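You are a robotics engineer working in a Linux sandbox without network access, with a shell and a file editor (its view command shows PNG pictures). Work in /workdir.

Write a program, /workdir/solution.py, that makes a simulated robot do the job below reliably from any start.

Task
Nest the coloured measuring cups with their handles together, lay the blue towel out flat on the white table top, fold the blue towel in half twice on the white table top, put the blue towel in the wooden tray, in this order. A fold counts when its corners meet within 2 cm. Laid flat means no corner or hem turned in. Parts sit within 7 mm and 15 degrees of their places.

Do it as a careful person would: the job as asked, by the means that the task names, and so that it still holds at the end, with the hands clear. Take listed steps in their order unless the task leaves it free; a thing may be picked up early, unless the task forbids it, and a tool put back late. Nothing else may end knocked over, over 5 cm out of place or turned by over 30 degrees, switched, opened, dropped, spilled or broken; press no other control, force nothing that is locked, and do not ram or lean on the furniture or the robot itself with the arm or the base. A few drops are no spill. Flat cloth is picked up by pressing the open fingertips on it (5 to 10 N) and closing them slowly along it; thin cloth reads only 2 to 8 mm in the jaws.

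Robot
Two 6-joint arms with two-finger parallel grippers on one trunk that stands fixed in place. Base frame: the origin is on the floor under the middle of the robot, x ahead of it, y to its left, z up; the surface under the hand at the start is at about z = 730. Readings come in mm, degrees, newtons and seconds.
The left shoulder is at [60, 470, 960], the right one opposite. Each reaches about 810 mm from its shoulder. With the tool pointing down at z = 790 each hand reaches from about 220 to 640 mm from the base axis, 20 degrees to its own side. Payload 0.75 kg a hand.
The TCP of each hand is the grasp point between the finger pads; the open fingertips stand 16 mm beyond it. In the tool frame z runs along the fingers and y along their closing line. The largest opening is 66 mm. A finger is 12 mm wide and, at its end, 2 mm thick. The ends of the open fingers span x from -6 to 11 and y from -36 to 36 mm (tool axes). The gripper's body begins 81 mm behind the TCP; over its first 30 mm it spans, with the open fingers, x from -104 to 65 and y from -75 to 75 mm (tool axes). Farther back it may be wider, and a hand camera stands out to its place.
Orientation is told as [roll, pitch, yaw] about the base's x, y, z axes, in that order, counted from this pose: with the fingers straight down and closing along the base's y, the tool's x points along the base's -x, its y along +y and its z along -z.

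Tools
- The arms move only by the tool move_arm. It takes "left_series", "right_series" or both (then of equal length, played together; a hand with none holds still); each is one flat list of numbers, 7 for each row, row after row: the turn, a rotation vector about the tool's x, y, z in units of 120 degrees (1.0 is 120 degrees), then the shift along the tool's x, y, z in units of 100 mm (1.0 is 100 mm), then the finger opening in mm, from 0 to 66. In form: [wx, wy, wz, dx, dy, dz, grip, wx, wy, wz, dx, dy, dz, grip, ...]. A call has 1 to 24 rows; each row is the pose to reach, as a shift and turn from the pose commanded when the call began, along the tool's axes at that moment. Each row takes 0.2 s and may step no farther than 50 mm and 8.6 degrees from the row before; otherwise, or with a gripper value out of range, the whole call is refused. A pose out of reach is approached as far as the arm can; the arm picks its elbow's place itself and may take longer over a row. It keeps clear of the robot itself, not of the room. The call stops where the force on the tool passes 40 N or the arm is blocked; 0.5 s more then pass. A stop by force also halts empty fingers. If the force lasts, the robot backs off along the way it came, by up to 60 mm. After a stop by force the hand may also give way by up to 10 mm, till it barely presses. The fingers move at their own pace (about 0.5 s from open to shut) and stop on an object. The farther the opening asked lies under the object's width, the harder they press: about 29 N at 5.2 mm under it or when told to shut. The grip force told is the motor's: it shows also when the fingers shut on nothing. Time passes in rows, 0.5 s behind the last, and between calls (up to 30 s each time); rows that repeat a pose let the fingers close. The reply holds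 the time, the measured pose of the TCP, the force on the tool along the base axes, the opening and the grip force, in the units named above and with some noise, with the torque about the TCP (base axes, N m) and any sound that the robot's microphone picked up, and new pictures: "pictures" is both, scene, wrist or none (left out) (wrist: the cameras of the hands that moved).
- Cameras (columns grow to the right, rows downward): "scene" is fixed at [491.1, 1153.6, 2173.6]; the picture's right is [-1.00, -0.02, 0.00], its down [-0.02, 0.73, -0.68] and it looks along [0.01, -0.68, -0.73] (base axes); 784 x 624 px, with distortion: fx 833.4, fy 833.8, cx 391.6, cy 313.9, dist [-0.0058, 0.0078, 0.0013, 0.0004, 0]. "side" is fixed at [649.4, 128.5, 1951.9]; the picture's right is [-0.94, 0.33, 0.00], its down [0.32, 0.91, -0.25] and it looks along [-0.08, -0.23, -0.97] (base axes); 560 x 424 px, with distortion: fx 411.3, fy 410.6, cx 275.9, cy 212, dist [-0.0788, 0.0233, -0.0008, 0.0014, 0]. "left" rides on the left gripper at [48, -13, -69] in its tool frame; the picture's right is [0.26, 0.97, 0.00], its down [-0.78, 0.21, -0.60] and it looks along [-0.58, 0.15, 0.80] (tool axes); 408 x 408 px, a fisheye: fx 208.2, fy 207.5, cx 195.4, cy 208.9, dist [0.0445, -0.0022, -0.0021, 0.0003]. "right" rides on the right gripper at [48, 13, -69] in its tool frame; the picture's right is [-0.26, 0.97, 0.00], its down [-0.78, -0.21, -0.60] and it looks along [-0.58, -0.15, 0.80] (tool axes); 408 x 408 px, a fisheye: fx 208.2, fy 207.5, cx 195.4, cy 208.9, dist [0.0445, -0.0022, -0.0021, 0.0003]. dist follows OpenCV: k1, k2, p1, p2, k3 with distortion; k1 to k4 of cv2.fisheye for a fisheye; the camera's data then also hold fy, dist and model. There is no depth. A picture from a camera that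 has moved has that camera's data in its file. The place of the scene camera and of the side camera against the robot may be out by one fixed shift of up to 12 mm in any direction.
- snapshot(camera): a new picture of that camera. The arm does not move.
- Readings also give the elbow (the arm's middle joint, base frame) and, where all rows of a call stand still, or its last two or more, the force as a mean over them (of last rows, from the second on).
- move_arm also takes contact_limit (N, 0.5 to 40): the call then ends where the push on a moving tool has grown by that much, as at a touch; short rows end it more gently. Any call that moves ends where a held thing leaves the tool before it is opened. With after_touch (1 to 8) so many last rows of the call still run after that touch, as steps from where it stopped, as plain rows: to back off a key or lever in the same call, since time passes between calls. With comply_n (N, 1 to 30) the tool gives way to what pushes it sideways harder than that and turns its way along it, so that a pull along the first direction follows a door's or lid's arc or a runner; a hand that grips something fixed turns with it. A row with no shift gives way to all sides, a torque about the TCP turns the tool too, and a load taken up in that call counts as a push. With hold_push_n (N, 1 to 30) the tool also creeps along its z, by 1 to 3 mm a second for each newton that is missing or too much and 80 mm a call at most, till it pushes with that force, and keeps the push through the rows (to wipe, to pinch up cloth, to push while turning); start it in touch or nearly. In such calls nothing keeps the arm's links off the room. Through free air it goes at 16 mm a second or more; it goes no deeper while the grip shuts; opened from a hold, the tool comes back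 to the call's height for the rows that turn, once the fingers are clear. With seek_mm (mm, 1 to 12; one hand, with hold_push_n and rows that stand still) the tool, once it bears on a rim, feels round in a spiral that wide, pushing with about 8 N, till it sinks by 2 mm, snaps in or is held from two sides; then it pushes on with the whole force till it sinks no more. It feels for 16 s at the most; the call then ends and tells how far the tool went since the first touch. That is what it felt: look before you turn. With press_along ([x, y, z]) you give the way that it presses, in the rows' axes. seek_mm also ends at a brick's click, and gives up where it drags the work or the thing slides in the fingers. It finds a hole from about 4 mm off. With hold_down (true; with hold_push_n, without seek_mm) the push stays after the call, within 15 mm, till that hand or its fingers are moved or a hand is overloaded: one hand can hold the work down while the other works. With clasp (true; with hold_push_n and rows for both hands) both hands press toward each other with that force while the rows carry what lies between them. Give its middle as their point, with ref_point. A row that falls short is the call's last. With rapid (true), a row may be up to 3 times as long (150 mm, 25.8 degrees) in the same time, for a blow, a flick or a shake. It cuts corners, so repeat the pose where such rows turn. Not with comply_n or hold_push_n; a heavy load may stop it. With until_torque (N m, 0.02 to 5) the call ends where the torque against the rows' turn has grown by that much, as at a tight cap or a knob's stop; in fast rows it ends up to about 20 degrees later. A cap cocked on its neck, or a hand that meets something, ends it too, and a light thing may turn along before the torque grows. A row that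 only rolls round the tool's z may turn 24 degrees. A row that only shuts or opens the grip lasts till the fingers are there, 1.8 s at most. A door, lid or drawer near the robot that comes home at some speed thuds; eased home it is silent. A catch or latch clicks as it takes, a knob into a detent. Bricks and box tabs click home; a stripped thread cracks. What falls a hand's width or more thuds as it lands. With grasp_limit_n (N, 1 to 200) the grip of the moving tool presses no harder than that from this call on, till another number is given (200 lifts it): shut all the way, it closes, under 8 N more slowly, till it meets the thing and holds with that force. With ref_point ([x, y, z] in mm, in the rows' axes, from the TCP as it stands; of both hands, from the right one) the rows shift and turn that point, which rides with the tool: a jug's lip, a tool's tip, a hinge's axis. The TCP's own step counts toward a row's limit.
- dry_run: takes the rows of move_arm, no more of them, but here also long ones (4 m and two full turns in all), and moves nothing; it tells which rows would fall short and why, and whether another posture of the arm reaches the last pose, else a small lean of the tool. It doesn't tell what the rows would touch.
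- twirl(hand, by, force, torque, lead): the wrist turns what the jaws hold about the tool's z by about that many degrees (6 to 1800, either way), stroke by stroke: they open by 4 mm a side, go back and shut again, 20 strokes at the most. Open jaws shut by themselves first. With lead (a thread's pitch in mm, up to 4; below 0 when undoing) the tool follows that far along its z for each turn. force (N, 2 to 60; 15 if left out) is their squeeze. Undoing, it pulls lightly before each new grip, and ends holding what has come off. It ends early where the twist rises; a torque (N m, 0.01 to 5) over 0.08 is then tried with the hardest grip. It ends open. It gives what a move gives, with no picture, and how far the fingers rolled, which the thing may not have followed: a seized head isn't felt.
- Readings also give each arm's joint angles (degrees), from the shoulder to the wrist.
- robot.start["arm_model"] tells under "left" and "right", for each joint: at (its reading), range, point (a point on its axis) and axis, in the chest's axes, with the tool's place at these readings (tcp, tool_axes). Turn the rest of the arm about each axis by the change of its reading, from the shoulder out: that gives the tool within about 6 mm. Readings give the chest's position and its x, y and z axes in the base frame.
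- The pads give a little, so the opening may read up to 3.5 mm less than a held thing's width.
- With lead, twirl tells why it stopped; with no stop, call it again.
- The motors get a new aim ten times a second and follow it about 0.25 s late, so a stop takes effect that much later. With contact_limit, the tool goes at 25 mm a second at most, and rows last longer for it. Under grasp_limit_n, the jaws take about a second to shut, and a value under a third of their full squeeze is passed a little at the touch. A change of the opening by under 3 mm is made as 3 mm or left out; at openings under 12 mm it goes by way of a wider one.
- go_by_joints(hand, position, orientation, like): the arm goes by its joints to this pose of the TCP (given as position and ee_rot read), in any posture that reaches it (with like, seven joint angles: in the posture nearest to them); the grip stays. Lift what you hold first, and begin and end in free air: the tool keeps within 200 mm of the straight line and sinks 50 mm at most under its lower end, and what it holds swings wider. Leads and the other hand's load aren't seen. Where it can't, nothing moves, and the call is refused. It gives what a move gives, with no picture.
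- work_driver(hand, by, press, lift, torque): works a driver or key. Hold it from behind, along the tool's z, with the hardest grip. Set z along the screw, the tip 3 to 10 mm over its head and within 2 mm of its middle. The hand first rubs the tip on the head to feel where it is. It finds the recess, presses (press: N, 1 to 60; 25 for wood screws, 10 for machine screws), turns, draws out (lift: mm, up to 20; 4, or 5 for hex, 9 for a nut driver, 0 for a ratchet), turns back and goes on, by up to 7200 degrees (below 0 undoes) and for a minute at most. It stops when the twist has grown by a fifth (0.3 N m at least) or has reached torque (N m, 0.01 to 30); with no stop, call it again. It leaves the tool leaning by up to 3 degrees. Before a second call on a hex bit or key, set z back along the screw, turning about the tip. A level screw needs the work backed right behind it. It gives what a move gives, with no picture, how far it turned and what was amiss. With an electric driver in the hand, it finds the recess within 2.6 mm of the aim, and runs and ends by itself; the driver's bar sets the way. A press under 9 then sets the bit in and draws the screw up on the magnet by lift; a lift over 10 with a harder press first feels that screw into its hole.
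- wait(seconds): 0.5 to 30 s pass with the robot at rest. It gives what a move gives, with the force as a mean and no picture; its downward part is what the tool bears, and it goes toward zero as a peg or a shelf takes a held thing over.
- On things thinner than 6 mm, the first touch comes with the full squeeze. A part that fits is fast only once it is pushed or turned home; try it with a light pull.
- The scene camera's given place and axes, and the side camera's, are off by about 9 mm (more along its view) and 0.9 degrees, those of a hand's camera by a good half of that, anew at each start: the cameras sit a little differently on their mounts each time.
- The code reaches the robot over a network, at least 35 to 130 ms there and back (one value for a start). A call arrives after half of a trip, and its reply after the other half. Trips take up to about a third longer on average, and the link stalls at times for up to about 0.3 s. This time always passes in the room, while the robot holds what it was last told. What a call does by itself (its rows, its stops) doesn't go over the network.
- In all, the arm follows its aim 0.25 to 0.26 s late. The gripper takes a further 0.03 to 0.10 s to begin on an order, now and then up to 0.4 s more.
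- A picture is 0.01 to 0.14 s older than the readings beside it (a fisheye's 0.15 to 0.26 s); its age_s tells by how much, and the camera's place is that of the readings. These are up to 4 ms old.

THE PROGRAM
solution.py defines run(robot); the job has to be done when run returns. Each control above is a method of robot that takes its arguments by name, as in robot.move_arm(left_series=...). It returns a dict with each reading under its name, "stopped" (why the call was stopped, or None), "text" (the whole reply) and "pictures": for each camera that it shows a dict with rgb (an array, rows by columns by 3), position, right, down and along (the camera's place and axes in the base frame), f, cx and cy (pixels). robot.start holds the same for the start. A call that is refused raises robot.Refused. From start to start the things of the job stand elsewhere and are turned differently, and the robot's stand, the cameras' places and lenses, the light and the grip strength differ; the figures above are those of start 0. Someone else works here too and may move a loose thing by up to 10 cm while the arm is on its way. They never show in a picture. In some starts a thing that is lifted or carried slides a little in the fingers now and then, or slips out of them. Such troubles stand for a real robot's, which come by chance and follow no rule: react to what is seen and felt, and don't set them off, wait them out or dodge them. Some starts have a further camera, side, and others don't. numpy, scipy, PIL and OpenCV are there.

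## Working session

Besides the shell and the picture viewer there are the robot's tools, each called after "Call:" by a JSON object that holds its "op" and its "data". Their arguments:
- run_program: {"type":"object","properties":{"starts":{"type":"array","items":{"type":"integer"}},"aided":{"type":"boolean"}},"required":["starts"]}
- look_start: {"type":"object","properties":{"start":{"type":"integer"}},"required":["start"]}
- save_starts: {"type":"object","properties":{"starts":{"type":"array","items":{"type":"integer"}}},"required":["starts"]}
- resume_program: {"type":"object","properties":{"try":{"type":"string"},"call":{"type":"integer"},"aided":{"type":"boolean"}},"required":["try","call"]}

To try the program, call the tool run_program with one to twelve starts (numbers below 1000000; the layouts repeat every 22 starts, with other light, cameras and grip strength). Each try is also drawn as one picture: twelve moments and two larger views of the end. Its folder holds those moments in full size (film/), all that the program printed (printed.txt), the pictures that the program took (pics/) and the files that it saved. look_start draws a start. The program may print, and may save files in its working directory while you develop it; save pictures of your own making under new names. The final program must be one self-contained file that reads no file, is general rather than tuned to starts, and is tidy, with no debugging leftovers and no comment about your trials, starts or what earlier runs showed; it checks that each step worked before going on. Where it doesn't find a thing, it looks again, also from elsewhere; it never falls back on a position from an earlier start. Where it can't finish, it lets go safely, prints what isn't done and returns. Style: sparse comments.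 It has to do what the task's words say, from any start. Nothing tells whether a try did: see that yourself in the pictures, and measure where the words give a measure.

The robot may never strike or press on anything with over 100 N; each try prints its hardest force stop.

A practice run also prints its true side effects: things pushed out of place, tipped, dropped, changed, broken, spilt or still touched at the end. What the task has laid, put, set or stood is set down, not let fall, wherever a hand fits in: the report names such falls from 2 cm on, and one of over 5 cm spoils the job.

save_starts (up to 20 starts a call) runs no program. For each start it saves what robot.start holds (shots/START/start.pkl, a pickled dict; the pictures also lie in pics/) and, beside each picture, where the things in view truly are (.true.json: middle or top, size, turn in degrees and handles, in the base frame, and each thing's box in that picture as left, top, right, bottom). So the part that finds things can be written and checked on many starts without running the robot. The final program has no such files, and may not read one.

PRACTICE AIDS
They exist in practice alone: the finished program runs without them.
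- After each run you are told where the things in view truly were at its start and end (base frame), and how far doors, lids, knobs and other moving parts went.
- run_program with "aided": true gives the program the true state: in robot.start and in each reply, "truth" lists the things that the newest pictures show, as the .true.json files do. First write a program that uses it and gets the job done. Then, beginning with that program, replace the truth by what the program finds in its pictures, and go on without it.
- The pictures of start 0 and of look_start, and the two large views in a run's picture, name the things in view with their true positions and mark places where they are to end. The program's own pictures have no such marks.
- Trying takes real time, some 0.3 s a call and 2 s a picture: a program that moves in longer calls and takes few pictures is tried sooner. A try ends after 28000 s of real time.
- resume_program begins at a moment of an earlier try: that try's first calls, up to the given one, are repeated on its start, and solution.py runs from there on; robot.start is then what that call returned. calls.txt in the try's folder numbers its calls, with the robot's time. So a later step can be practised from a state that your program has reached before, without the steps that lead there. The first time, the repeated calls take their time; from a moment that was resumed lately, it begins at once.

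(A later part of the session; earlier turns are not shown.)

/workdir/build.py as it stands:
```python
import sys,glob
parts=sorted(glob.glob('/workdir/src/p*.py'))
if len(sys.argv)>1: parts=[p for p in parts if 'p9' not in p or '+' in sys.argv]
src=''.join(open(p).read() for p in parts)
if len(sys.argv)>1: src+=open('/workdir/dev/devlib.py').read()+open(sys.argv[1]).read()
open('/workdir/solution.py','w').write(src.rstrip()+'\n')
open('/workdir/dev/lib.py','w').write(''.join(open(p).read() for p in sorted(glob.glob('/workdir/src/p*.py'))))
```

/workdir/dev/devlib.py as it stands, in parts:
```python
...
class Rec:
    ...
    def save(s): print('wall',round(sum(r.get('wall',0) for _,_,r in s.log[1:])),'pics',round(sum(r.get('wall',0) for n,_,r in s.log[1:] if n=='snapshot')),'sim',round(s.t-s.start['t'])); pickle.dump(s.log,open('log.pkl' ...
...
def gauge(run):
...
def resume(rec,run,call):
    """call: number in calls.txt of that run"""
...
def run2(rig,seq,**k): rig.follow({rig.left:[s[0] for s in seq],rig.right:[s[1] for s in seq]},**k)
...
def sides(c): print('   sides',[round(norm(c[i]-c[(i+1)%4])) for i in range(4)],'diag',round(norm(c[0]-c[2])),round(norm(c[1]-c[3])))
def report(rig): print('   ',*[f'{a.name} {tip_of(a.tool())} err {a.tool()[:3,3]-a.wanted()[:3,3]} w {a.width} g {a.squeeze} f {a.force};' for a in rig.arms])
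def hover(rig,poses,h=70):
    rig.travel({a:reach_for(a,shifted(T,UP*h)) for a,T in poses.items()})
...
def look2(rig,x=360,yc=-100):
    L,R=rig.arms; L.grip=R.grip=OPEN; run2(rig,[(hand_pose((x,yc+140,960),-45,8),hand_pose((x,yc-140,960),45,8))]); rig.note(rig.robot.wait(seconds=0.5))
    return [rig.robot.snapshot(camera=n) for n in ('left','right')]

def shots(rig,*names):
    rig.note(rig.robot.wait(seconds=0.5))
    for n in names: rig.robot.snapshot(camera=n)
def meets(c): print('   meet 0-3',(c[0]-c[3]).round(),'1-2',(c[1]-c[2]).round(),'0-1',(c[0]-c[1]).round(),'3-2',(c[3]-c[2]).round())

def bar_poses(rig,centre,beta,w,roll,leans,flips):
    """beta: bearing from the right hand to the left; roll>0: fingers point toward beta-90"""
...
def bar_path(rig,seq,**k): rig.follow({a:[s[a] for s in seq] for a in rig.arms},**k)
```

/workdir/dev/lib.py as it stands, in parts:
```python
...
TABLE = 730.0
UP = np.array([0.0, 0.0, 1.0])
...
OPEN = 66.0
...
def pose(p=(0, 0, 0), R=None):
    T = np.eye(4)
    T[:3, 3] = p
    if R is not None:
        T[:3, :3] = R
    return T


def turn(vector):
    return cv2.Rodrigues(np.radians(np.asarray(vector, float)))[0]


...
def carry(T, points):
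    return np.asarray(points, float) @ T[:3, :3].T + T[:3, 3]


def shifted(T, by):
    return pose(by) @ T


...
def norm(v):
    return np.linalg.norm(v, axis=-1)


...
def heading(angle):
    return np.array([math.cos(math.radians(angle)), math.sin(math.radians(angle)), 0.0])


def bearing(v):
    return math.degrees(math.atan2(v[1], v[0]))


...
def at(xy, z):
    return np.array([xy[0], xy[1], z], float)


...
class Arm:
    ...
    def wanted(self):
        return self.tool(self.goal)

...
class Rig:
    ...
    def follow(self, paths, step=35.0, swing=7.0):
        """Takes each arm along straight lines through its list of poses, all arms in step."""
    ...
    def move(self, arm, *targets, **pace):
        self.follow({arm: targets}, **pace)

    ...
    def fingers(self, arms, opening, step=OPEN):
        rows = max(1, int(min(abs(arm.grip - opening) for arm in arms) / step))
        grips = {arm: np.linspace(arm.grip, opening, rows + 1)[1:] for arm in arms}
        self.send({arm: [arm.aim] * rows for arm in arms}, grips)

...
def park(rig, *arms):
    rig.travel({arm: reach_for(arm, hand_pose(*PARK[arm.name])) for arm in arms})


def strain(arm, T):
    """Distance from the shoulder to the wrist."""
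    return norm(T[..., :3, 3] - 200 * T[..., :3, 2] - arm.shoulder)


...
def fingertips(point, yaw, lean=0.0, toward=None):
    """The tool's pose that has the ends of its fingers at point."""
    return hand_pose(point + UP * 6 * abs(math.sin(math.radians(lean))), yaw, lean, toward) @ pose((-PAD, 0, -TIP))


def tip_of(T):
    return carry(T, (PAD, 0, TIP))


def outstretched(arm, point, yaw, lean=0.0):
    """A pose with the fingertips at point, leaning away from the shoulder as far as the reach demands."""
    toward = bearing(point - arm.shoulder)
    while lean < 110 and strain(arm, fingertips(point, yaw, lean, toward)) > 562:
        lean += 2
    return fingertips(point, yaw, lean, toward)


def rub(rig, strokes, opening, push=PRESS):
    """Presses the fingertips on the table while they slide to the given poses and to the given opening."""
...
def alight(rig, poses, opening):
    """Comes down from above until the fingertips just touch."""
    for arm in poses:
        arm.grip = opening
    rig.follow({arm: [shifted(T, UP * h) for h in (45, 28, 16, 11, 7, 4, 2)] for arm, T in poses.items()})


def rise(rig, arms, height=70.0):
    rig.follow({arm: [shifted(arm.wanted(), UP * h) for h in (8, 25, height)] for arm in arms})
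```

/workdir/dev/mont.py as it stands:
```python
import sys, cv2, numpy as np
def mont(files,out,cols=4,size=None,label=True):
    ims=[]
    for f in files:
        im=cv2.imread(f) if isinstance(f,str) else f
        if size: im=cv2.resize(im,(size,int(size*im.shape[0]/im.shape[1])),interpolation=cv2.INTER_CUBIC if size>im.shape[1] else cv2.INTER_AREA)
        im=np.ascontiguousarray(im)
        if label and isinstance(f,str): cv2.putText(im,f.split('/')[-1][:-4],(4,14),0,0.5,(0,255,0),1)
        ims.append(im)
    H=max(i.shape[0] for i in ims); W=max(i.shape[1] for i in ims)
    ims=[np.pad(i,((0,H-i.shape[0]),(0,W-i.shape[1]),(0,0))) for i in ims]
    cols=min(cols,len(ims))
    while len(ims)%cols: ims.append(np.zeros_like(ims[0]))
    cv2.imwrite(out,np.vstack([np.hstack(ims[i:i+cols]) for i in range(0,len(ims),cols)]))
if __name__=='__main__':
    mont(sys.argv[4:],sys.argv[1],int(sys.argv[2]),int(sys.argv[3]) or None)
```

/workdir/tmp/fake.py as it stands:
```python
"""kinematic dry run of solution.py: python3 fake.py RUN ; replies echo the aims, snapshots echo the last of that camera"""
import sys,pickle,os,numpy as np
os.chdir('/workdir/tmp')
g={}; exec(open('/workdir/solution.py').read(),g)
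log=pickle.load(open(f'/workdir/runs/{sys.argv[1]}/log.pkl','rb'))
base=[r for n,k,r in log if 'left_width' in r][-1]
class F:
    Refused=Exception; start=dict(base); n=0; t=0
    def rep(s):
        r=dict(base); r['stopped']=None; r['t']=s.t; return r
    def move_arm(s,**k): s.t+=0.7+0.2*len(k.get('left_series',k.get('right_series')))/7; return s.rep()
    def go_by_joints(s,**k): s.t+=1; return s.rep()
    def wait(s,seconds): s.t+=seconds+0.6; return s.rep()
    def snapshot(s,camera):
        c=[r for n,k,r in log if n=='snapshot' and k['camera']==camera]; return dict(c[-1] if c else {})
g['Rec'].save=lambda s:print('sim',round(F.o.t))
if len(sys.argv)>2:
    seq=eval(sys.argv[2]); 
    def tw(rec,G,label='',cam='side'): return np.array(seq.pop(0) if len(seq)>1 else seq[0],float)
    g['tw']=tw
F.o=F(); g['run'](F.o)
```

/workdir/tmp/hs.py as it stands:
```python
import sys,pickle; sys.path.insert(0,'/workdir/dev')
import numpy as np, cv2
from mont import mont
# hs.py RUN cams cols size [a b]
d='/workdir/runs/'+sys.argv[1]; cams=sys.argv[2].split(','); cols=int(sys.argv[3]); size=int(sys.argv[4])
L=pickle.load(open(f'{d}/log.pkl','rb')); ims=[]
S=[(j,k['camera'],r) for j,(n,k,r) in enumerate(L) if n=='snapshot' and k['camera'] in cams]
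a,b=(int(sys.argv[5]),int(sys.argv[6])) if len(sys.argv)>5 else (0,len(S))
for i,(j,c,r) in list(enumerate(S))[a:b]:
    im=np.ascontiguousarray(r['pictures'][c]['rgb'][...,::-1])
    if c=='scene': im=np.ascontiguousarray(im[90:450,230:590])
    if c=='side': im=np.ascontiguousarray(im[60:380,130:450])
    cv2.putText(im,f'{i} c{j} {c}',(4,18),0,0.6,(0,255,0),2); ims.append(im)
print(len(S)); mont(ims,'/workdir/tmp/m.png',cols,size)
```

Call:
{"op": "resume_program", "data": {"try": "025_start0", "call": 415, "aided": true}}

```text
start 0: the program ran to its end; ended at 623 s after 28 calls; force stops 0; side effects: none; picture: runs/035_start0/film.png
truly, at the start (base frame, mm): plastic measure middle [636.0, 111.0, 753.0], turned 6.0 degrees; plastic measure middle [681.0, -105.0, 753.0], turned 37.0 degrees; plastic measure middle [308.0, 231.0, 753.0], turned -155.0 degrees; plastic measure middle [350.0, 98.0, 752.0], turned 174.0 degrees; plastic measure middle [545.0, 270.0, 752.0], turned 146.0 degrees; plastic measure middle [519.0, -9.0, 752.0], turned -3.0 degrees; plastic measure middle [337.0, -41.0, 751.0], turned 172.0 degrees; blue towel middle [505.0, -223.0, 758.0], its own corners [[544.0, -225.0, 731.0], [477.0, -349.0, 731.0], [553.0, -265.0, 731.0], [487.0, -93.0, 731.0]], 18% lying open; white table top top [595.0, -190.0, 730.0], turned 90.0 degrees; wooden tray top [555.0, -499.0, 736.0], turned -93.0 degrees
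truly, at the end (base frame, mm): plastic measure middle [452.0, 262.0, 753.0], turned 81.0 degrees; plastic measure middle [448.0, 263.0, 757.0], turned 85.0 degrees; plastic measure middle [450.0, 265.0, 761.0], turned 82.0 degrees; plastic measure middle [452.0, 267.0, 764.0], turned 79.0 degrees; plastic measure middle [452.0, 270.0, 768.0], turned 79.0 degrees; plastic measure middle [453.0, 270.0, 771.0], turned 79.0 degrees; plastic measure middle [451.0, 272.0, 775.0], turned 81.0 degrees; blue towel middle [454.0, -90.0, 732.0], its own corners [[538.0, -243.0, 741.0], [505.0, -230.0, 744.0], [572.0, 44.0, 731.0], [575.0, 41.0, 742.0]], 51% lying open; white table top top [595.0, -190.0, 730.0], turned 90.0 degrees; wooden tray top [555.0, -499.0, 736.0], turned -93.0 degrees; wooden tray middle [555.0, -499.0, 745.0], turned -93.0 degrees
truly, parts that move: second window handle turns from 0 (shut) to 90 (open) degrees: 0 at the start, 0 to 0 on the way, 0 at the end
flat call 425 [[613, 108, 731], [556, -318, 731], [264, -279, 734], [324, 146, 732]] open 1.0 top 737.0 
   sides [430, 294, 429, 292] diag 520 519
[np.float64(543.9385891673604), np.float64(555.5054195291174)]
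    left [315.4 -70.5 735.5] err [ 1.  -1.7  2.2] w 2.3 g 29.2 f [-2.   6.5 14. ]; right [ 564.9 -102.5  735.1] err [ 0.8 -0.1  2.2] w 2.3 g 28.8 f [ 0.3 -0.2 13.1];
shut call 429 [[616, 85, 731], [558, -300, 731], [266, -259, 734], [325, 126, 732]] open 0.91 top 749.0 
   moved [[3.0, -23.0, 1.0], [2.0, 18.0, 1.0], [2.0, 20.0, 4.0], [1.0, -20.0, 2.0]]
    left [604.6  17.2 948.3] err [ 0.2 -0.5 -2.4] w 2.3 g 29.1 f [-7.5  6.3  0.1]; right [ 569.1 -232.7  946.9] err [-0.7 -0.4 -3.5] w 2.1 g 29.5 f [ 9.4  6.  -1.4];
up call 434 [[576, -245, 747], [578, -252, 752], [602, 34, 746], [632, 34, 755]] open 0.08 top 963.0 
   meet 0-3 [ -56. -279.   -8.] 1-2 [ -24. -286.    6.] 0-1 [-2.  7. -5.] 3-2 [30.  0.  9.]
    left [372.5  49.8 742. ] err [ 0.7 -0.2  1.2] w 2.3 g 29.3 f [ 0.1 -1.2  2.6]; right [ 337.4 -198.6  741.8] err [0.5 0.8 1.4] w 2.1 g 28.8 f [0.8 0.2 2.7];
released call 443 [[534, -242, 741], [501, -229, 744], [568, 45, 731], [571, 42, 742]] open 0.51 top 753.0 
   meet 0-3 [ -37. -284.   -1.] 1-2 [ -67. -274.   13.] 0-1 [ 33. -13.  -3.] 3-2 [ 3. -3. 11.]
wall 120 pics 8 sim 51
```

```bash
cd /workdir; python3 tmp/hs.py 035_start0 left,right,scene 3 400
```

```text
5
```

View /workdir/tmp/m.png

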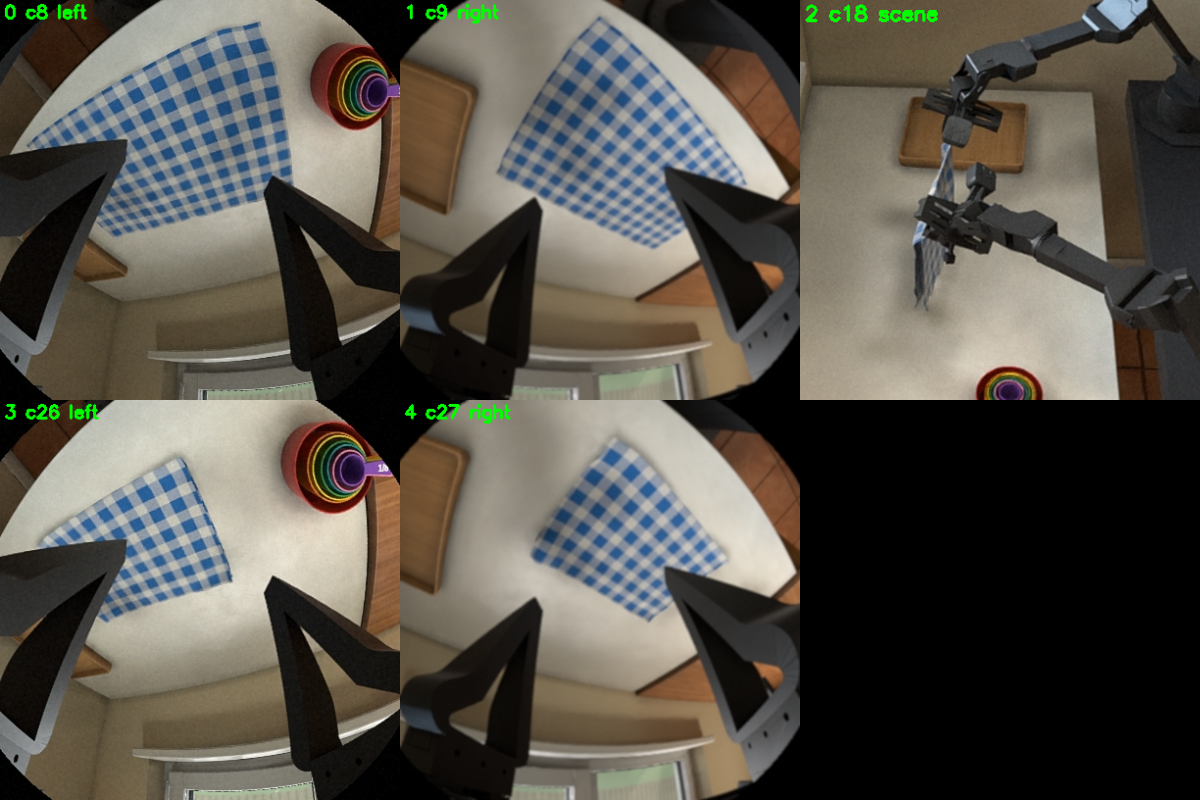

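```bash
cd /workdir; cat > dev/e15.py <<'E'

def run(robot):
    rec=Rec(robot)
    try:
        rig=resume(rec,'025_start0',415); G=gauge('010_start0'); L,R=rig.arms
        w=norm(tip_of(L.wanted())-tip_of(R.wanted())); th=8; d=heading(-th); n=heading(90-th); H=np.array([440,-90,0])-146*d
        def pr(s,z): return [outstretched(a,H+s*d+k*w/2*n+UP*(TABLE+z),-k*45-th) for a,k in ((L,1),(R,-1))]
        run2(rig,[pr(375,310)]); run2(rig,[pr(*p) for p in ((369,255),(349,242),(279,235),(159,135),(54,30),(41,3))],step=20)
        rub(rig,{L:shifted(L.wanted(),-25*heading(-45-th)),R:shifted(R.wanted(),-25*heading(45-th))},55,5); rise(rig,[L,R])
        c=tw(rec,G,'flat'); sides(c); c[:,2]=TABLE
        m=c.mean(0); b=bearing(c[2]+c[3]-c[0]-c[1]); w=252
        B=lambda p,z,b,roll,l: bar_poses(rig,at(p,TABLE+z),b,w,roll,l,(0,0))
        l=(33,-28); P=B(m,0,b,0,l); hover(rig,P); alight(rig,P,50); rub(rig,P,0); report(rig); e=tw(rec,G,'shut'); print('   moved',(e-c).round().tolist())
        b2=82; d=heading(b2-90); F=np.array([335,-72,0]); l2=(10,-5)
        bar_path(rig,[B(m,10,b,0,l),B(m,40,b,0,l),B(m,215,b,0,l),B(F+190*d,230,125,10,(25,-15)),B(F+275*d,225,b2,15,l2)],step=20); report(rig); meets(tw(rec,G,'up'))
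        bar_path(rig,[B(F+s*d,z,b2,r,l2) for s,z,r in((255,202,15),(215,190,15),(185,173,15),(140,140,20),(70,70,25),(20,10,28))],step=15); report(rig)
        rig.fingers([L,R],22); rig.follow({a:[shifted(a.wanted(),-15*d+UP*15),shifted(a.wanted(),-25*d+UP*70)] for a in P},step=15)
        look2(rig,400,-70); c=tw(rec,G,'released'); meets(c); c[:,2]=TABLE
        b=bearing(c[2]+c[3]-c[0]-c[1])+90; m=c.mean(0)+107*heading(b); w=175; print(b,m)
        l=(33,-22); P=B(m,0,b,0,l); print([strain(a,T) for a,T in P.items()]); hover(rig,P); alight(rig,P,66); rub(rig,P,0,3.5); report(rig); e=tw(rec,G,'shut'); print('   moved',(e-c).round().tolist()); shots(rig,'left','right')
        b2=120; d=heading(b2-90); F=np.array([365,-80,0]); l2=(22,-5)
        bar_path(rig,[B(m,10,b,0,l),B(m,40,b,0,l),B(m,145,b,0,l),B(F+205*d,150,b2,15,l2)],step=20); report(rig); meets(tw(rec,G,'up')); shots(rig,'scene')
        bar_path(rig,[B(F+s*d,z,b2,r,l2) for s,z,r in((185,126,15),(145,113,15),(115,96,18),(70,62,25),(20,12,28))],step=15); report(rig)
        rig.fingers([L,R],26); rig.follow({a:[shifted(a.wanted(),-18*d+UP*15),shifted(a.wanted(),-30*d+UP*70)] for a in P},step=15)
        look2(rig,400,-50); c=tw(rec,G,'released'); meets(c)
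    finally: rec.save()
E
python3 build.py dev/e15.py; python3 tmp/fake.py 025_start0 "[[[614,103,731],[555,-323,731],[266,-283,731],[325,143,731]]]*3+[[[534,-242,731],[534,-242,731],[570,44,731],[570,44,731]]]" 2>&1 | tail -8 | cut -c1-200
```

```text
[np.float64(563.6206513578077), np.float64(548.4078329219404)]
    left [359.5  39.9 945.3] err [  6.4 113.5 213.2] w 65.8 g 0.0 f [-5.1  7.2 -1.9]; right [ 357.3 -240.3  945.4] err [-167.4 -144.4  215.4] w 66.0 g 0.0 f [ 2.2  1.4 -2.4];
   moved [[0.0, 0.0, 1.0], [0.0, 0.0, 1.0], [0.0, 0.0, 1.0], [0.0, 0.0, 1.0]]
    left [359.5  39.9 945.3] err [-133.8  -59.3   63.9] w 65.8 g 0.0 f [-5.1  7.2 -1.9]; right [ 357.3 -240.3  945.4] err [-220.  -185.3   67.7] w 66.0 g 0.0 f [ 2.2  1.4 -2.4];
   meet 0-3 [ -36. -286.    0.] 1-2 [ -36. -286.    0.] 0-1 [0. 0. 0.] 3-2 [0. 0. 0.]
    left [359.5  39.9 945.3] err [ 29.5  35.  203.3] w 65.8 g 0.0 f [-5.1  7.2 -1.9]; right [ 357.3 -240.3  945.4] err [-60.6 -94.  205.1] w 66.0 g 0.0 f [ 2.2  1.4 -2.4];
   meet 0-3 [ -36. -286.    0.] 1-2 [ -36. -286.    0.] 0-1 [0. 0. 0.] 3-2 [0. 0. 0.]
sim 72
```

Call:
{"op": "resume_program", "data": {"try": "025_start0", "call": 415, "aided": true}}

```text
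start 0: the program ran to its end; ended at 663 s after 44 calls; force stops 0; side effects: none; picture: runs/036_start0/film.png
truly, at the start (base frame, mm): plastic measure middle [636.0, 111.0, 753.0], turned 6.0 degrees; plastic measure middle [681.0, -105.0, 753.0], turned 37.0 degrees; plastic measure middle [308.0, 231.0, 753.0], turned -155.0 degrees; plastic measure middle [350.0, 98.0, 752.0], turned 174.0 degrees; plastic measure middle [545.0, 270.0, 752.0], turned 146.0 degrees; plastic measure middle [519.0, -9.0, 752.0], turned -3.0 degrees; plastic measure middle [337.0, -41.0, 751.0], turned 172.0 degrees; blue towel middle [505.0, -223.0, 758.0], its own corners [[544.0, -225.0, 731.0], [477.0, -349.0, 731.0], [553.0, -265.0, 731.0], [487.0, -93.0, 731.0]], 18% lying open; white table top top [595.0, -190.0, 730.0], turned 90.0 degrees; wooden tray top [555.0, -499.0, 736.0], turned -93.0 degrees
truly, at the end (base frame, mm): plastic measure middle [452.0, 262.0, 753.0], turned 81.0 degrees; plastic measure middle [448.0, 263.0, 757.0], turned 85.0 degrees; plastic measure middle [450.0, 265.0, 761.0], turned 82.0 degrees; plastic measure middle [452.0, 267.0, 764.0], turned 79.0 degrees; plastic measure middle [452.0, 270.0, 768.0], turned 79.0 degrees; plastic measure middle [453.0, 270.0, 771.0], turned 79.0 degrees; plastic measure middle [451.0, 272.0, 775.0], turned 81.0 degrees; blue towel middle [440.0, -43.0, 734.0], its own corners [[548.0, -102.0, 731.0], [550.0, -95.0, 732.0], [553.0, -93.0, 733.0], [552.0, -97.0, 737.0]], 27% lying open; white table top top [595.0, -190.0, 730.0], turned 90.0 degrees; wooden tray top [555.0, -499.0, 736.0], turned -93.0 degrees; wooden tray middle [555.0, -499.0, 745.0], turned -93.0 degrees
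truly, parts that move: second window handle turns from 0 (shut) to 90 (open) degrees: 0 at the start, 0 to 0 on the way, 0 at the end
flat call 421 [[612, 110, 731], [554, -319, 732], [262, -277, 734], [323, 145, 731]] open 1.0 top 738.0 
   sides [433, 294, 426, 291] diag 521 519
    left [314.3 -69.3 735.5] err [ 1.4 -1.   2.2] w 4.2 g 8.2 f [ 0.1 -1.4 15.5]; right [ 563.6 -101.6  734.9] err [1.  0.3 2. ] w 2.3 g 29.0 f [-3.  -2.2 13.7];
shut call 425 [[616, 87, 731], [557, -298, 731], [266, -257, 734], [326, 128, 731]] open 0.91 top 749.0 
   moved [[4.0, -23.0, 1.0], [3.0, 21.0, 1.0], [4.0, 20.0, 4.0], [3.0, -17.0, 1.0]]
    left [623.9  15.1 953.8] err [-0.2  0.2 -1.8] w 2.9 g 4.2 f [-8.2  5.6 -0.3]; right [ 587.5 -236.   951.5] err [-1.9 -0.9 -3.9] w 2.1 g 28.6 f [ 8.7  5.4 -1.9];
up call 428 [[598, -253, 754], [596, -257, 755], [635, 28, 751], [668, 26, 762]] open 0.09 top 966.0 
   meet 0-3 [ -70. -279.   -8.] 1-2 [ -39. -285.    4.] 0-1 [ 2.  4. -1.] 3-2 [33. -2. 11.]
    left [372.1  49.1 742.6] err [ 0.3 -0.9  1.7] w 2.9 g 4.9 f [ 0.4 -1.3  1.8]; right [ 337.9 -198.8  742.5] err [0.9 0.6 2.1] w 2.3 g 28.8 f [1.1 1.7 2.4];
released call 437 [[535, -250, 733], [530, -249, 731], [569, 43, 731], [573, 41, 735]] open 0.52 top 744.0 
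   meet 0-3 [ -38. -291.   -2.] 1-2 [ -39. -292.    0.] 0-1 [ 5. -1.  2.] 3-2 [ 4. -2.  4.]
172.5726976281245 [445.8 -90.1 730. ]
[np.float64(566.9809357350526), np.float64(545.3125754086041)]
STOP stopped in row 15 (left hand): the held thing left the tool;
    left [359.3 -80.1 736.4] err [ 0.2 -1.3  3.1] w 3.6 g 29.1 f [0.  1.2 3.2]; right [ 533.5 -101.2  736.9] err [0.8 0.2 4.6] w 4.7 g 28.9 f [-2.2 -1.7  3.4];
shut call 444 [[539, -232, 733], [535, -231, 731], [567, 23, 731], [571, 20, 734]] open 0.45 top 754.0 
   moved [[4.0, 18.0, 3.0], [5.0, 18.0, 1.0], [-2.0, -20.0, 1.0], [-2.0, -21.0, 4.0]]
    left [496.9  97.1 878.8] err [-1.4 -0.9 -3.4] w 3.6 g 28.7 f [-0.7  0.4 -3.7]; right [585.6 -54.1 879.6] err [-0.4 -0.6 -0.9] w 4.4 g 29.1 f [-8.5 -6.  -0.4];
up call 449 [[585, -78, 751], [584, -75, 752], [601, -66, 752], [613, -53, 761]] open 0.07 top 895.0 
   meet 0-3 [-28. -25. -10.] 1-2 [-17.  -9.   0.] 0-1 [ 1. -3. -1.] 3-2 [12. 13.  9.]
    left [338.6   3.9 745.7] err [ 0.9 -1.2  1.7] w 3.6 g 29.5 f [-2.   6.1  2.1]; right [ 427.4 -144.4  744.4] err [1.6 1.5 1.9] w 5.2 g 28.9 f [2.7 1.5 3.5];
released call 459 [[544, -101, 731], [546, -94, 732], [549, -92, 733], [548, -96, 737]] open 0.27 top 747.0 
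   meet 0-3 [-4. -5. -6.] 1-2 [-3. -2. -1.] 0-1 [-2. -7. -1.] 3-2 [-1. -4.  4.]
wall 232 pics 14 sim 91
```

```bash
cd /workdir; python3 tmp/hs.py 036_start0 left,right,scene 4 380
```

```text
7
```

View /workdir/tmp/m.png

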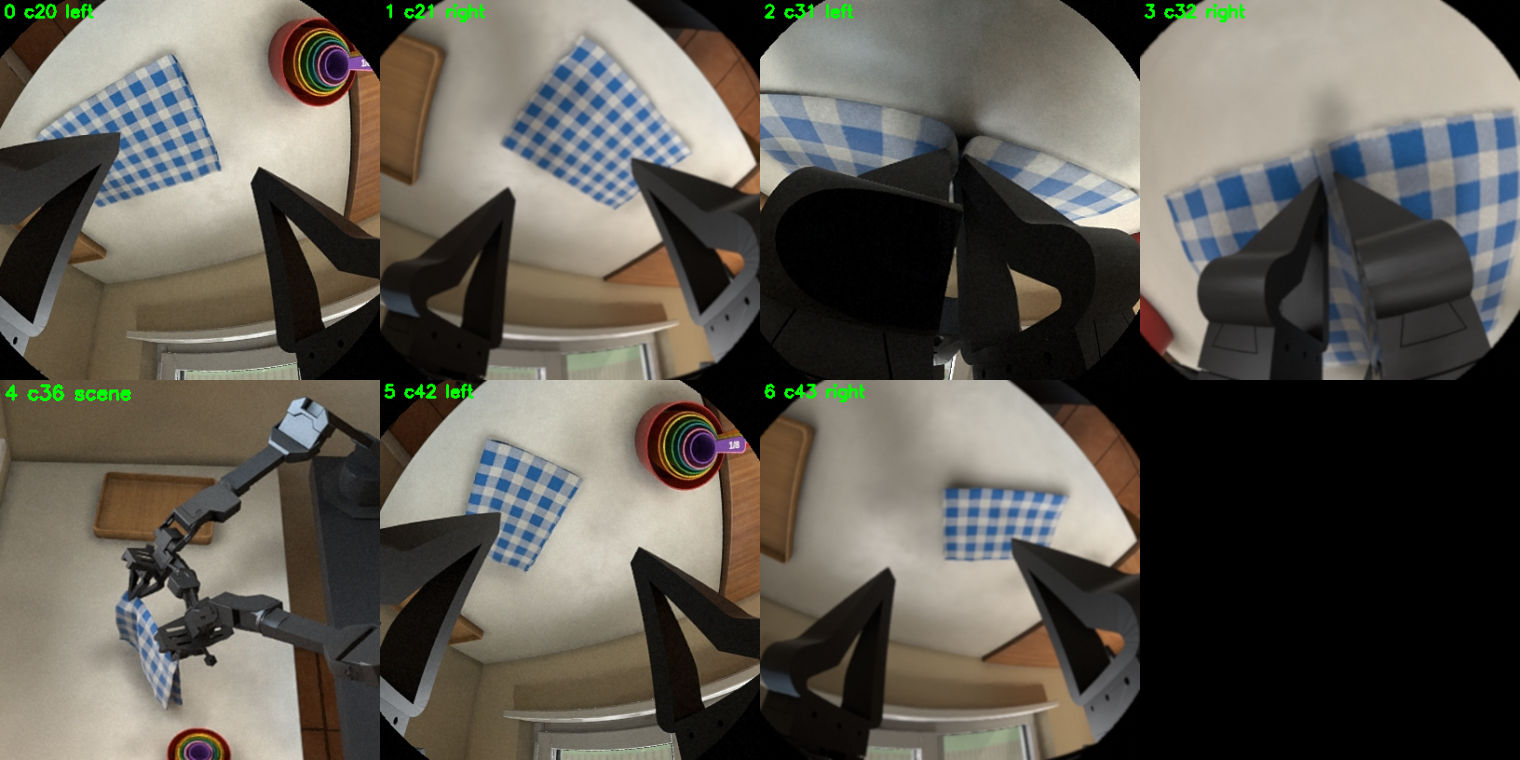

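```bash
cd /workdir; cat > dev/e16.py <<'E'

def run(robot):
    rec=Rec(robot)
    try:
        rig=resume(rec,'036_start0',459); G=gauge('010_start0'); L,R=rig.arms
        c=tw(rec,G,'c'); d=heading(30); E=at(c.mean(0),TABLE)-140*d+107*heading(120); park(rig,L)
        P={R:fingertips(E+8*d,-60)}
        hover(rig,P); alight(rig,P,56); shots(rig,'right'); rub(rig,{R:shifted(P[R],UP*2+24*d)},0,3.5); report(rig); shots(rig,'right'); e=tw(rec,G,'shut'); print('   moved',(e-c).round().tolist())
        def way(pts,**k): rig.move(R,*[fingertips(at(p,TABLE+z),yaw,lean,yaw+90) for p,z,yaw,lean in pts],**k)
        E=E+32*d; T=carry(G,(555,-499,0)); n=heading(87); Z=T-73*n
        way([(E,10,-60,0),(E+10*d,60,-60,0),(E+60*d,150,-60,0),(E+60*d,200,-60,0)],step=20); report(rig); shots(rig,'right','scene'); meets(tw(rec,G,'up'))
        way([(Z+165*n,200,-3,10)],step=25); shots(rig,'right','scene'); meets(tw(rec,G,'over'))
        way([(Z+s*n,z+6,-3,r) for s,z,r in ((163,140,15),(150,122,15),(125,110,18),(100,92,20),(60,58,28),(22,14,35))],step=15); report(rig); shots(rig,'right','scene'); meets(tw(rec,G,'down'))
        rig.fingers([R],26); rig.move(R,shifted(R.wanted(),-15*n+UP*20),shifted(R.wanted(),-30*n+UP*70),step=15)
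        R.grip=OPEN; way([(T-40*heading(0),200,0,0)]); shots(rig,'right'); c=tw(rec,G,'released'); meets(c)
    finally: rec.save()
E
python3 build.py dev/e16.py; python3 tmp/fake.py 036_start0 "[[[546,-96,731]]*4]" 2>&1 | tail -3 | cut -c1-200
```

```text
  File "<string>", line 351, in move
  File "<string>", line 345, in follow
Trouble: the right hand cannot reach [452. -30. 894.]
```

Call:
{"op": "resume_program", "data": {"try": "036_start0", "call": 459, "aided": true}}

```text
start 0: the program crashed; ended at 677 s after 10 calls; force stops 0; side effects: checked towel is still touched; picture: runs/037_start0/film.png
truly, at the start (base frame, mm): plastic measure middle [636.0, 111.0, 753.0], turned 6.0 degrees; plastic measure middle [681.0, -105.0, 753.0], turned 37.0 degrees; plastic measure middle [308.0, 231.0, 753.0], turned -155.0 degrees; plastic measure middle [350.0, 98.0, 752.0], turned 174.0 degrees; plastic measure middle [545.0, 270.0, 752.0], turned 146.0 degrees; plastic measure middle [519.0, -9.0, 752.0], turned -3.0 degrees; plastic measure middle [337.0, -41.0, 751.0], turned 172.0 degrees; blue towel middle [505.0, -223.0, 758.0], its own corners [[544.0, -225.0, 731.0], [477.0, -349.0, 731.0], [553.0, -265.0, 731.0], [487.0, -93.0, 731.0]], 18% lying open; white table top top [595.0, -190.0, 730.0], turned 90.0 degrees; wooden tray top [555.0, -499.0, 736.0], turned -93.0 degrees
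truly, at the end (base frame, mm): plastic measure middle [452.0, 262.0, 753.0], turned 81.0 degrees; plastic measure middle [448.0, 263.0, 757.0], turned 85.0 degrees; plastic measure middle [450.0, 265.0, 761.0], turned 82.0 degrees; plastic measure middle [452.0, 267.0, 764.0], turned 79.0 degrees; plastic measure middle [452.0, 270.0, 768.0], turned 79.0 degrees; plastic measure middle [453.0, 270.0, 771.0], turned 79.0 degrees; plastic measure middle [451.0, 272.0, 775.0], turned 81.0 degrees; blue towel middle [447.0, -37.0, 734.0], its own corners [[555.0, -94.0, 731.0], [557.0, -87.0, 732.0], [560.0, -86.0, 733.0], [557.0, -90.0, 737.0]], 24% lying open; white table top top [595.0, -190.0, 730.0], turned 90.0 degrees; wooden tray top [555.0, -499.0, 736.0], turned -93.0 degrees
truly, parts that move: second window handle turns from 0 (shut) to 90 (open) degrees: 0 at the start, 0 to 0 on the way, 0 at the end
c call 460 [[544, -101, 731], [546, -94, 732], [549, -92, 733], [548, -96, 737]] open 0.27 top 747.0 
    left [297.  332.2 986.1] err [-0.8  0.9  0.6] w 65.8 g 0.1 f [ 2.2 -1.8 -0.7]; right [398.5 -56.  735. ] err [-1.3  1.2  3. ] w 3.9 g 6.1 f [-7.1 -7.7  8. ];
shut call 469 [[551, -93, 731], [553, -86, 732], [556, -85, 733], [553, -89, 737]] open 0.24 top 755.0 
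   moved [[7.0, 8.0, 0.0], [7.0, 8.0, 0.0], [7.0, 7.0, 0.0], [5.0, 7.0, 0.0]]
wall 32 pics 5 sim 14
Traceback (most recent call last):
  File "solution.py", line 1172, in run
    way([(E,10,-60,0),(E+10*d,60,-60,0),(E+60*d,150,-60,0),(E+60*d,200,-60,0)],step=20); report(rig); shots(rig,'right','scene'); meets(tw(rec,G,'up'))
    ~~~^^^^^^^^^^^^^^^^^^^^^^^^^^^^^^^^^^^^^^^^^^^^^^^^^^^^^^^^^^^^^^^^^^^^^^^^^^^^^^^^
  File "solution.py", line 1170, in way
    def way(pts,**k): rig.move(R,*[fingertips(at(p,TABLE+z),yaw,lean,yaw+90) for p,z,yaw,lean in pts],**k)
                      ~~~~~~~~^^^^^^^^^^^^^^^^^^^^^^^^^^^^^^^^^^^^^^^^^^^^^^^^^^^^^^^^^^^^^^^^^^^^^^^^^^^^
  File "solution.py", line 351, in move
    self.follow({arm: targets}, **pace)
    ~~~~~~~~~~~^^^^^^^^^^^^^^^^^^^^^^^^
  File "solution.py", line 345, in follow
    raise Trouble(f"the {arm.name} hand cannot reach {T[:3, 3].round()}")
<run_path>.Trouble: the right hand cannot reach [453. -29. 894.]
```

```bash
cd /workdir; python3 tmp/hs.py 037_start0 left,right,scene 5 320
```

```text
2
```

View /workdir/tmp/m.png

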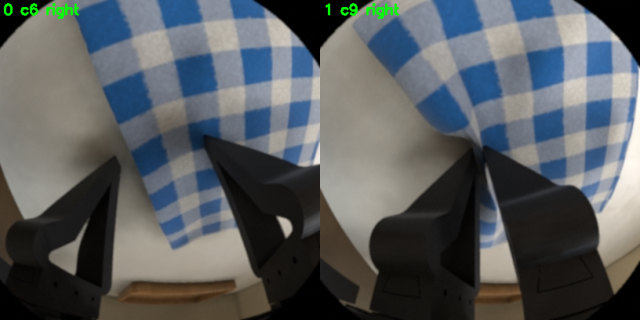

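```bash
cd /workdir; cat >> dev/devlib.py <<'E'
def easy(a,T):
    p=tip_of(T)
    while p[2]>TABLE+5 and strain(a,T)>565: T=pose(p)@pose((0,0,0),turn(heading(bearing(p-a.shoulder)-90)))@pose(-p)@T
    return T
E
sed -i 's/\*\[fingertips(at(p,TABLE+z),yaw,lean,yaw+90) for/*[easy(R,fingertips(at(p,TABLE+z),yaw,lean,yaw+90)) for/; s/(E+60\*d,150,-60,0),(E+60\*d,200,-60,0)/(E+30*d,130,-60,0),(E+30*d+(0,-30,0),200,-60,0)/' dev/e16.py; python3 build.py dev/e16.py; python3 tmp/fake.py 036_start0 "[[[546,-96,731]]*4]" 2>&1 | tail -3 | cut -c1-200
```

```text
   meet 0-3 [0. 0. 0.] 1-2 [0. 0. 0.] 0-1 [0. 0. 0.] 3-2 [0. 0. 0.]
   meet 0-3 [0. 0. 0.] 1-2 [0. 0. 0.] 0-1 [0. 0. 0.] 3-2 [0. 0. 0.]
sim 34
```

Call:
{"op": "resume_program", "data": {"try": "036_start0", "call": 459, "aided": true}}

```text
start 0: the program crashed; ended at 698 s after 29 calls; force stops 1, the hardest at 40 N; side effects: none; picture: runs/038_start0/film.png
truly, at the start (base frame, mm): plastic measure middle [636.0, 111.0, 753.0], turned 6.0 degrees; plastic measure middle [681.0, -105.0, 753.0], turned 37.0 degrees; plastic measure middle [308.0, 231.0, 753.0], turned -155.0 degrees; plastic measure middle [350.0, 98.0, 752.0], turned 174.0 degrees; plastic measure middle [545.0, 270.0, 752.0], turned 146.0 degrees; plastic measure middle [519.0, -9.0, 752.0], turned -3.0 degrees; plastic measure middle [337.0, -41.0, 751.0], turned 172.0 degrees; blue towel middle [505.0, -223.0, 758.0], its own corners [[544.0, -225.0, 731.0], [477.0, -349.0, 731.0], [553.0, -265.0, 731.0], [487.0, -93.0, 731.0]], 18% lying open; white table top top [595.0, -190.0, 730.0], turned 90.0 degrees; wooden tray top [555.0, -499.0, 736.0], turned -93.0 degrees
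truly, at the end (base frame, mm): plastic measure middle [452.0, 262.0, 753.0], turned 81.0 degrees; plastic measure middle [448.0, 263.0, 757.0], turned 85.0 degrees; plastic measure middle [450.0, 265.0, 761.0], turned 82.0 degrees; plastic measure middle [452.0, 267.0, 764.0], turned 79.0 degrees; plastic measure middle [452.0, 270.0, 768.0], turned 79.0 degrees; plastic measure middle [453.0, 270.0, 771.0], turned 79.0 degrees; plastic measure middle [451.0, 272.0, 775.0], turned 81.0 degrees; blue towel middle [535.0, -421.0, 753.0], its own corners [[602.0, -445.0, 737.0], [453.0, -266.0, 731.0], [475.0, -250.0, 740.0], [608.0, -420.0, 765.0]], 29% lying open; white table top top [595.0, -190.0, 730.0], turned 90.0 degrees; wooden tray top [555.0, -499.0, 736.0], turned -93.0 degrees; wooden tray middle [555.0, -499.0, 745.0], turned -93.0 degrees
.0 
   moved [[7.0, 8.0, 0.0], [7.0, 8.0, 0.0], [8.0, 7.0, 0.0], [5.0, 9.0, 0.0]]
    left [296.8 332.5 986.3] err [-1.   1.2  0.8] w 65.8 g 0.0 f [ 2.  -1.1 -0.4]; right [425.2 -72.2 928.5] err [-0.7  0.  -1.5] w 9.6 g 25.7 f [ 0.5  1.8 -3.7];
up call 474 [[405, -134, 769], [479, -99, 731], [495, -102, 731], [462, -96, 788]] open 0.13 top 945.0 
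   meet 0-3 [-57. -38. -19.] 1-2 [-16.   3.   0.] 0-1 [-74. -35.  38.] 3-2 [-33.   6.  57.]
over call 479 [[591, -425, 765], [452, -252, 731], [460, -236, 736], [598, -403, 793]] open 0.19 top 948.0 
   meet 0-3 [ -7. -22. -28.] 1-2 [ -8. -16.  -5.] 0-1 [ 138. -173.   34.] 3-2 [ 137. -167.   57.]
    left [296.3 332.9 986.7] err [-1.5  1.6  1.2] w 65.8 g 0.0 f [ 1.7 -1.1 -0.6]; right [ 549.3 -549.4  753.9] err [ 0.1 -0.2  0.5] w 9.4 g 24.3 f [-8.5  4.7  3.1];
down call 484 [[599, -444, 738], [448, -266, 731], [470, -250, 741], [604, -420, 768]] open 0.29 top 806.0 
   meet 0-3 [ -5. -24. -30.] 1-2 [-22. -16. -10.] 0-1 [ 150. -178.    7.] 3-2 [ 133. -170.   27.]
STOP stopped in row 3 (right hand): the force on the tool passed 
wall 88 pics 15 sim 35
Traceback (most recent call last):
  File "solution.py", line 1180, in run
    R.grip=OPEN; way([(T-40*heading(0),200,0,0)]); shots(rig,'right'); c=tw(rec,G,'released'); meets(c)
                 ~~~^^^^^^^^^^^^^^^^^^^^^^^^^^^^^
  File "solution.py", line 1174, in way
    def way(pts,**k): rig.move(R,*[easy(R,fingertips(at(p,TABLE+z),yaw,lean,yaw+90)) for p,z,yaw,lean in pts],**k)
                      ~~~~~~~~^^^^^^^^^^^^^^^^^^^^^^^^^^^^^^^^^^^^^^^^^^^^^^^^^^^^^^^^^^^^^^^^^^^^^^^^^^^^^^^^^^^^
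  File "solution.py", line 351, in move
    self.follow({arm: targets}, **pace)
    ~~~~~~~~~~~^^^^^^^^^^^^^^^^^^^^^^^^
  File "solution.py", line 348, in follow
    self.send({arm: arm.aims(qs[1:]) for arm, qs in goals.items()})
    ~~~~~~~~~^^^^^^^^^^^^^^^^^^^^^^^^^^^^^^^^^^^^^^^^^^^^^^^^^^^^^^
  File "solution.py", line 330, in send
    self.check_stop(arms)
    ~~~~~~~~~~~~~~~^^^^^^
  File "solution.py", line 298, in check_stop
    raise Trouble(f"move stopped: {reason}")
<run_path>.Trouble: move stopped: stopped in row 3 (right hand): the force on the tool passed its limit at 40 N (the readings are from after the stop); the commanded pose is now the measured one
```

```bash
cd /workdir; python3 tmp/hs.py 038_start0 left,right,scene 4 320 2 12
```

```text
8
```

View /workdir/tmp/m.png

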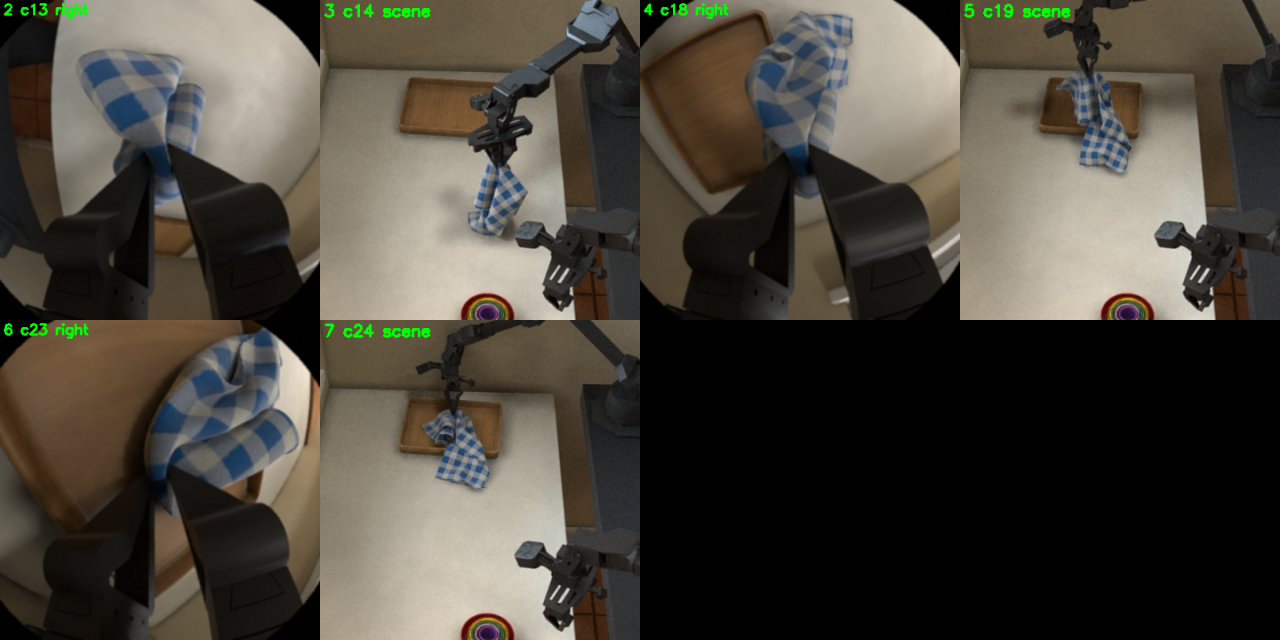

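```bash
cd /workdir; cat tmp/lg.py; python3 - <<'E'
import pickle,numpy as np
np.set_printoptions(precision=1,suppress=True,linewidth=200)
L=pickle.load(open('/workdir/runs/038_start0/log.pkl','rb'))
for j,(n,k,r) in enumerate(L):
    if 'right_width' in r: print(j,n,round(r['t'],1),r['right_width'],r['right_grasp_force'],np.array(k.get('right_series',[]))[6::7],r['right_joint angles'] if j>24 else '',r.get('stopped'))
print(L[7][2]['text'][:600])
E
```

```text
import pickle,sys
L=pickle.load(open(f'/workdir/runs/{sys.argv[1]}/log.pkl','rb'))
for i,(n,k,r) in list(enumerate(L))[int(sys.argv[2]):int(sys.argv[3])]:
    if 'left_width' in r: print(i,n,len(k.get('left_series',k.get('right_series',[])))//7,r['t'],*[f"| {h[0]} {r[h+'_position']} w {r[h+'_width']} g {r[h+'_grasp_force']} f {r[h+'_ft_force']}" for h in ('left','right')],r.get('stopped') or '')
0 start 662.7 66.0 0.0 []  None
2 move_arm 665.2 66.0 0.0 []  None
3 move_arm 668.9 66.0 0.0 [66. 66. 66. 66. 66. 66. 66. 66. 66. 66. 66. 66. 66. 66. 66.]  None
4 move_arm 670.9 55.9 0.0 [56. 56. 56. 56. 56. 56. 56.]  None
5 wait 672.1 55.9 0.2 []  None
7 move_arm 675.7 10.4 26.8 [56.  56.  56.  50.9 45.8 40.7 35.6 30.5 25.5 20.4 15.3 10.2  5.1  0. ]  None
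8 wait 676.8 10.4 26.9 []  None
11 move_arm 680.2 9.6 25.7 [0. 0. 0. 0. 0. 0. 0. 0. 0. 0. 0. 0.]  None
12 wait 681.3 9.6 24.9 []  None
16 move_arm 685.5 9.6 24.4 [0. 0. 0. 0. 0. 0. 0. 0. 0. 0. 0. 0. 0. 0. 0.]  None
17 wait 686.6 9.6 24.8 []  None
21 move_arm 691.6 9.4 24.3 [0. 0. 0. 0. 0. 0. 0. 0. 0. 0. 0. 0. 0. 0. 0. 0. 0. 0. 0.]  None
22 wait 692.7 9.4 24.6 []  None
26 move_arm 694.2 26.5 0.0 [26.] [-23.8, 53.4, 0.0, 69.6, 37.6, 72.8, -37.7] None
27 move_arm 696.1 26.5 0.1 [26. 26. 26. 26. 26. 26.] [-24.4, 51.5, 0.0, 65.8, 35.7, 82.3, -34.2] None
28 move_arm 697.3 66.0 0.0 [66. 66. 66. 66. 66. 66.] [-23.8, 50.4, 0.0, 70.8, 30.9, 78.7, -30.8] stopped in row 3 (right hand): the force on the tool passed its limit at 40 N (the readings are from after the stop); the commanded pose is now the measured one
29 go_by_joints 698.1 66.0 0.1 [] [-23.9, 50.4, 0.0, 70.7, 30.9, 78.8, -30.9] None
t: 675.7
left_position: [300.8, 325.3, 1000.7]
left_ee_rot: [-2.6, -1.6, -25.7]
left_ft_force: [2.2, -1.8, -0.7]
left_torque: [-0.09, -0.02, -0.03]
left_width: 65.8
left_grasp_force: 0.1
left_joint angles: [29.2, -14.6, 0.0, 117.2, 2.6, 75.8, 2.8]
left_elbow: [44.0, 479.1, 1265.1]
right_position: [402.6, -55.6, 751.6]
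right_ee_rot: [0.1, 3.5, -59.8]
right_ft_force: [-6.8, -7.4, 7.8]
right_torque: [0.08, -0.01, 0.01]
right_width: 10.4
right_grasp_force: 26.8
right_joint angles: [49.2, 51.7, 0.0, 68.0, 3.8, 59.1, 107.0]
right_elbow: [238.1, -264.0, 1098.9]
right joints allow a turn about the too
```

```bash
cd /workdir; python3 - <<'E'
import pickle,numpy as np
L=pickle.load(open('/workdir/runs/038_start0/log.pkl','rb'))
for j in (21,26,27,28,29):
    r=L[j][2]; print(j,r['right_position'],r['right_ee_rot'],r['right_ft_force'],r['right_torque'],r['right_elbow'])
print(L[28][2]['text'][-900:])
print(np.array(L[28][1]['right_series']).reshape(-1,7).round(2))
E
```

```text
21 [559.7, -563.3, 768.6] [37.1, -3.1, -3.9] [-8.5, 4.7, 3.1] [-0.15, -0.06, -0.07] [312.9, -581.1, 1091.0]
26 [560.2, -563.8, 768.5] [37.2, -3.3, -3.9] [-5.4, 2.9, 1.7] [-0.08, -0.02, -0.01] [312.8, -582.1, 1090.8]
27 [552.7, -567.2, 807.4] [39.0, 0.2, -1.4] [3.8, 2.4, -10.8] [0.04, -0.17, -0.11] [308.2, -583.0, 1100.0]
28 [532.8, -568.8, 786.0] [34.4, 5.0, -3.2] [-6.8, 1.8, 0.8] [-0.12, -0.04, -0.04] [306.0, -579.1, 1105.1]
29 [532.8, -569.3, 786.3] [34.5, 4.9, -3.1] [-1.3, 0.9, -0.4] [0.04, 0.03, 0.01] [306.0, -579.1, 1105.1]
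-25.7]
left_ft_force: [-1.6, 0.4, -1.1]
left_torque: [-0.01, -0.11, -0.03]
left_width: 65.8
left_grasp_force: 0.0
left_joint angles: [29.1, -14.9, 0.0, 117.3, 2.6, 75.8, 2.8]
left_elbow: [43.2, 479.8, 1265.1]
right_position: [532.8, -568.8, 786.0]
right_ee_rot: [34.4, 5.0, -3.2]
right_ft_force: [-6.8, 1.8, 0.8]
right_torque: [-0.12, -0.04, -0.04]
right_width: 66.0
right_grasp_force: 0.0
right_joint angles: [-23.8, 50.4, 0.0, 70.8, 30.9, 78.7, -30.8]
right_elbow: [306.0, -579.1, 1105.1]
right joints allow a turn about the tool's z of: [200.0, -140.0]
the right forearm leant on something, up to 25 N
chest position: [0.1, 0.0, 959.9]
chest axes: [[1.0, 0.0, 0.0], [0.0, 1.0, 0.0], [0.0, 0.0, 1.0]]
stops so far: 1, the hardest at 40 N
stopped in row 3 (right hand): the force on the tool passed its limit at 40 N (the readings are from after the stop); the commanded pose is now the measured one
[[ 5.00e-02  1.00e-02 -0.00e+00  8.00e-02  2.40e-01  1.00e-02  6.60e+01]
 [ 9.00e-02  1.00e-02 -1.00e-02  1.50e-01  4.70e-01 -4.00e-02  6.60e+01]
 [ 1.40e-01  2.00e-02 -1.00e-02  2.10e-01  7.00e-01 -9.00e-02  6.60e+01]
 [ 1.80e-01  2.00e-02 -2.00e-02  2.70e-01  9.30e-01 -1.30e-01  6.60e+01]
 [ 2.30e-01  3.00e-02 -2.00e-02  3.50e-01  1.16e+00 -1.80e-01  6.60e+01]
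 [ 2.70e-01  4.00e-02 -3.00e-02  4.20e-01  1.38e+00 -2.30e-01  6.60e+01]]
```

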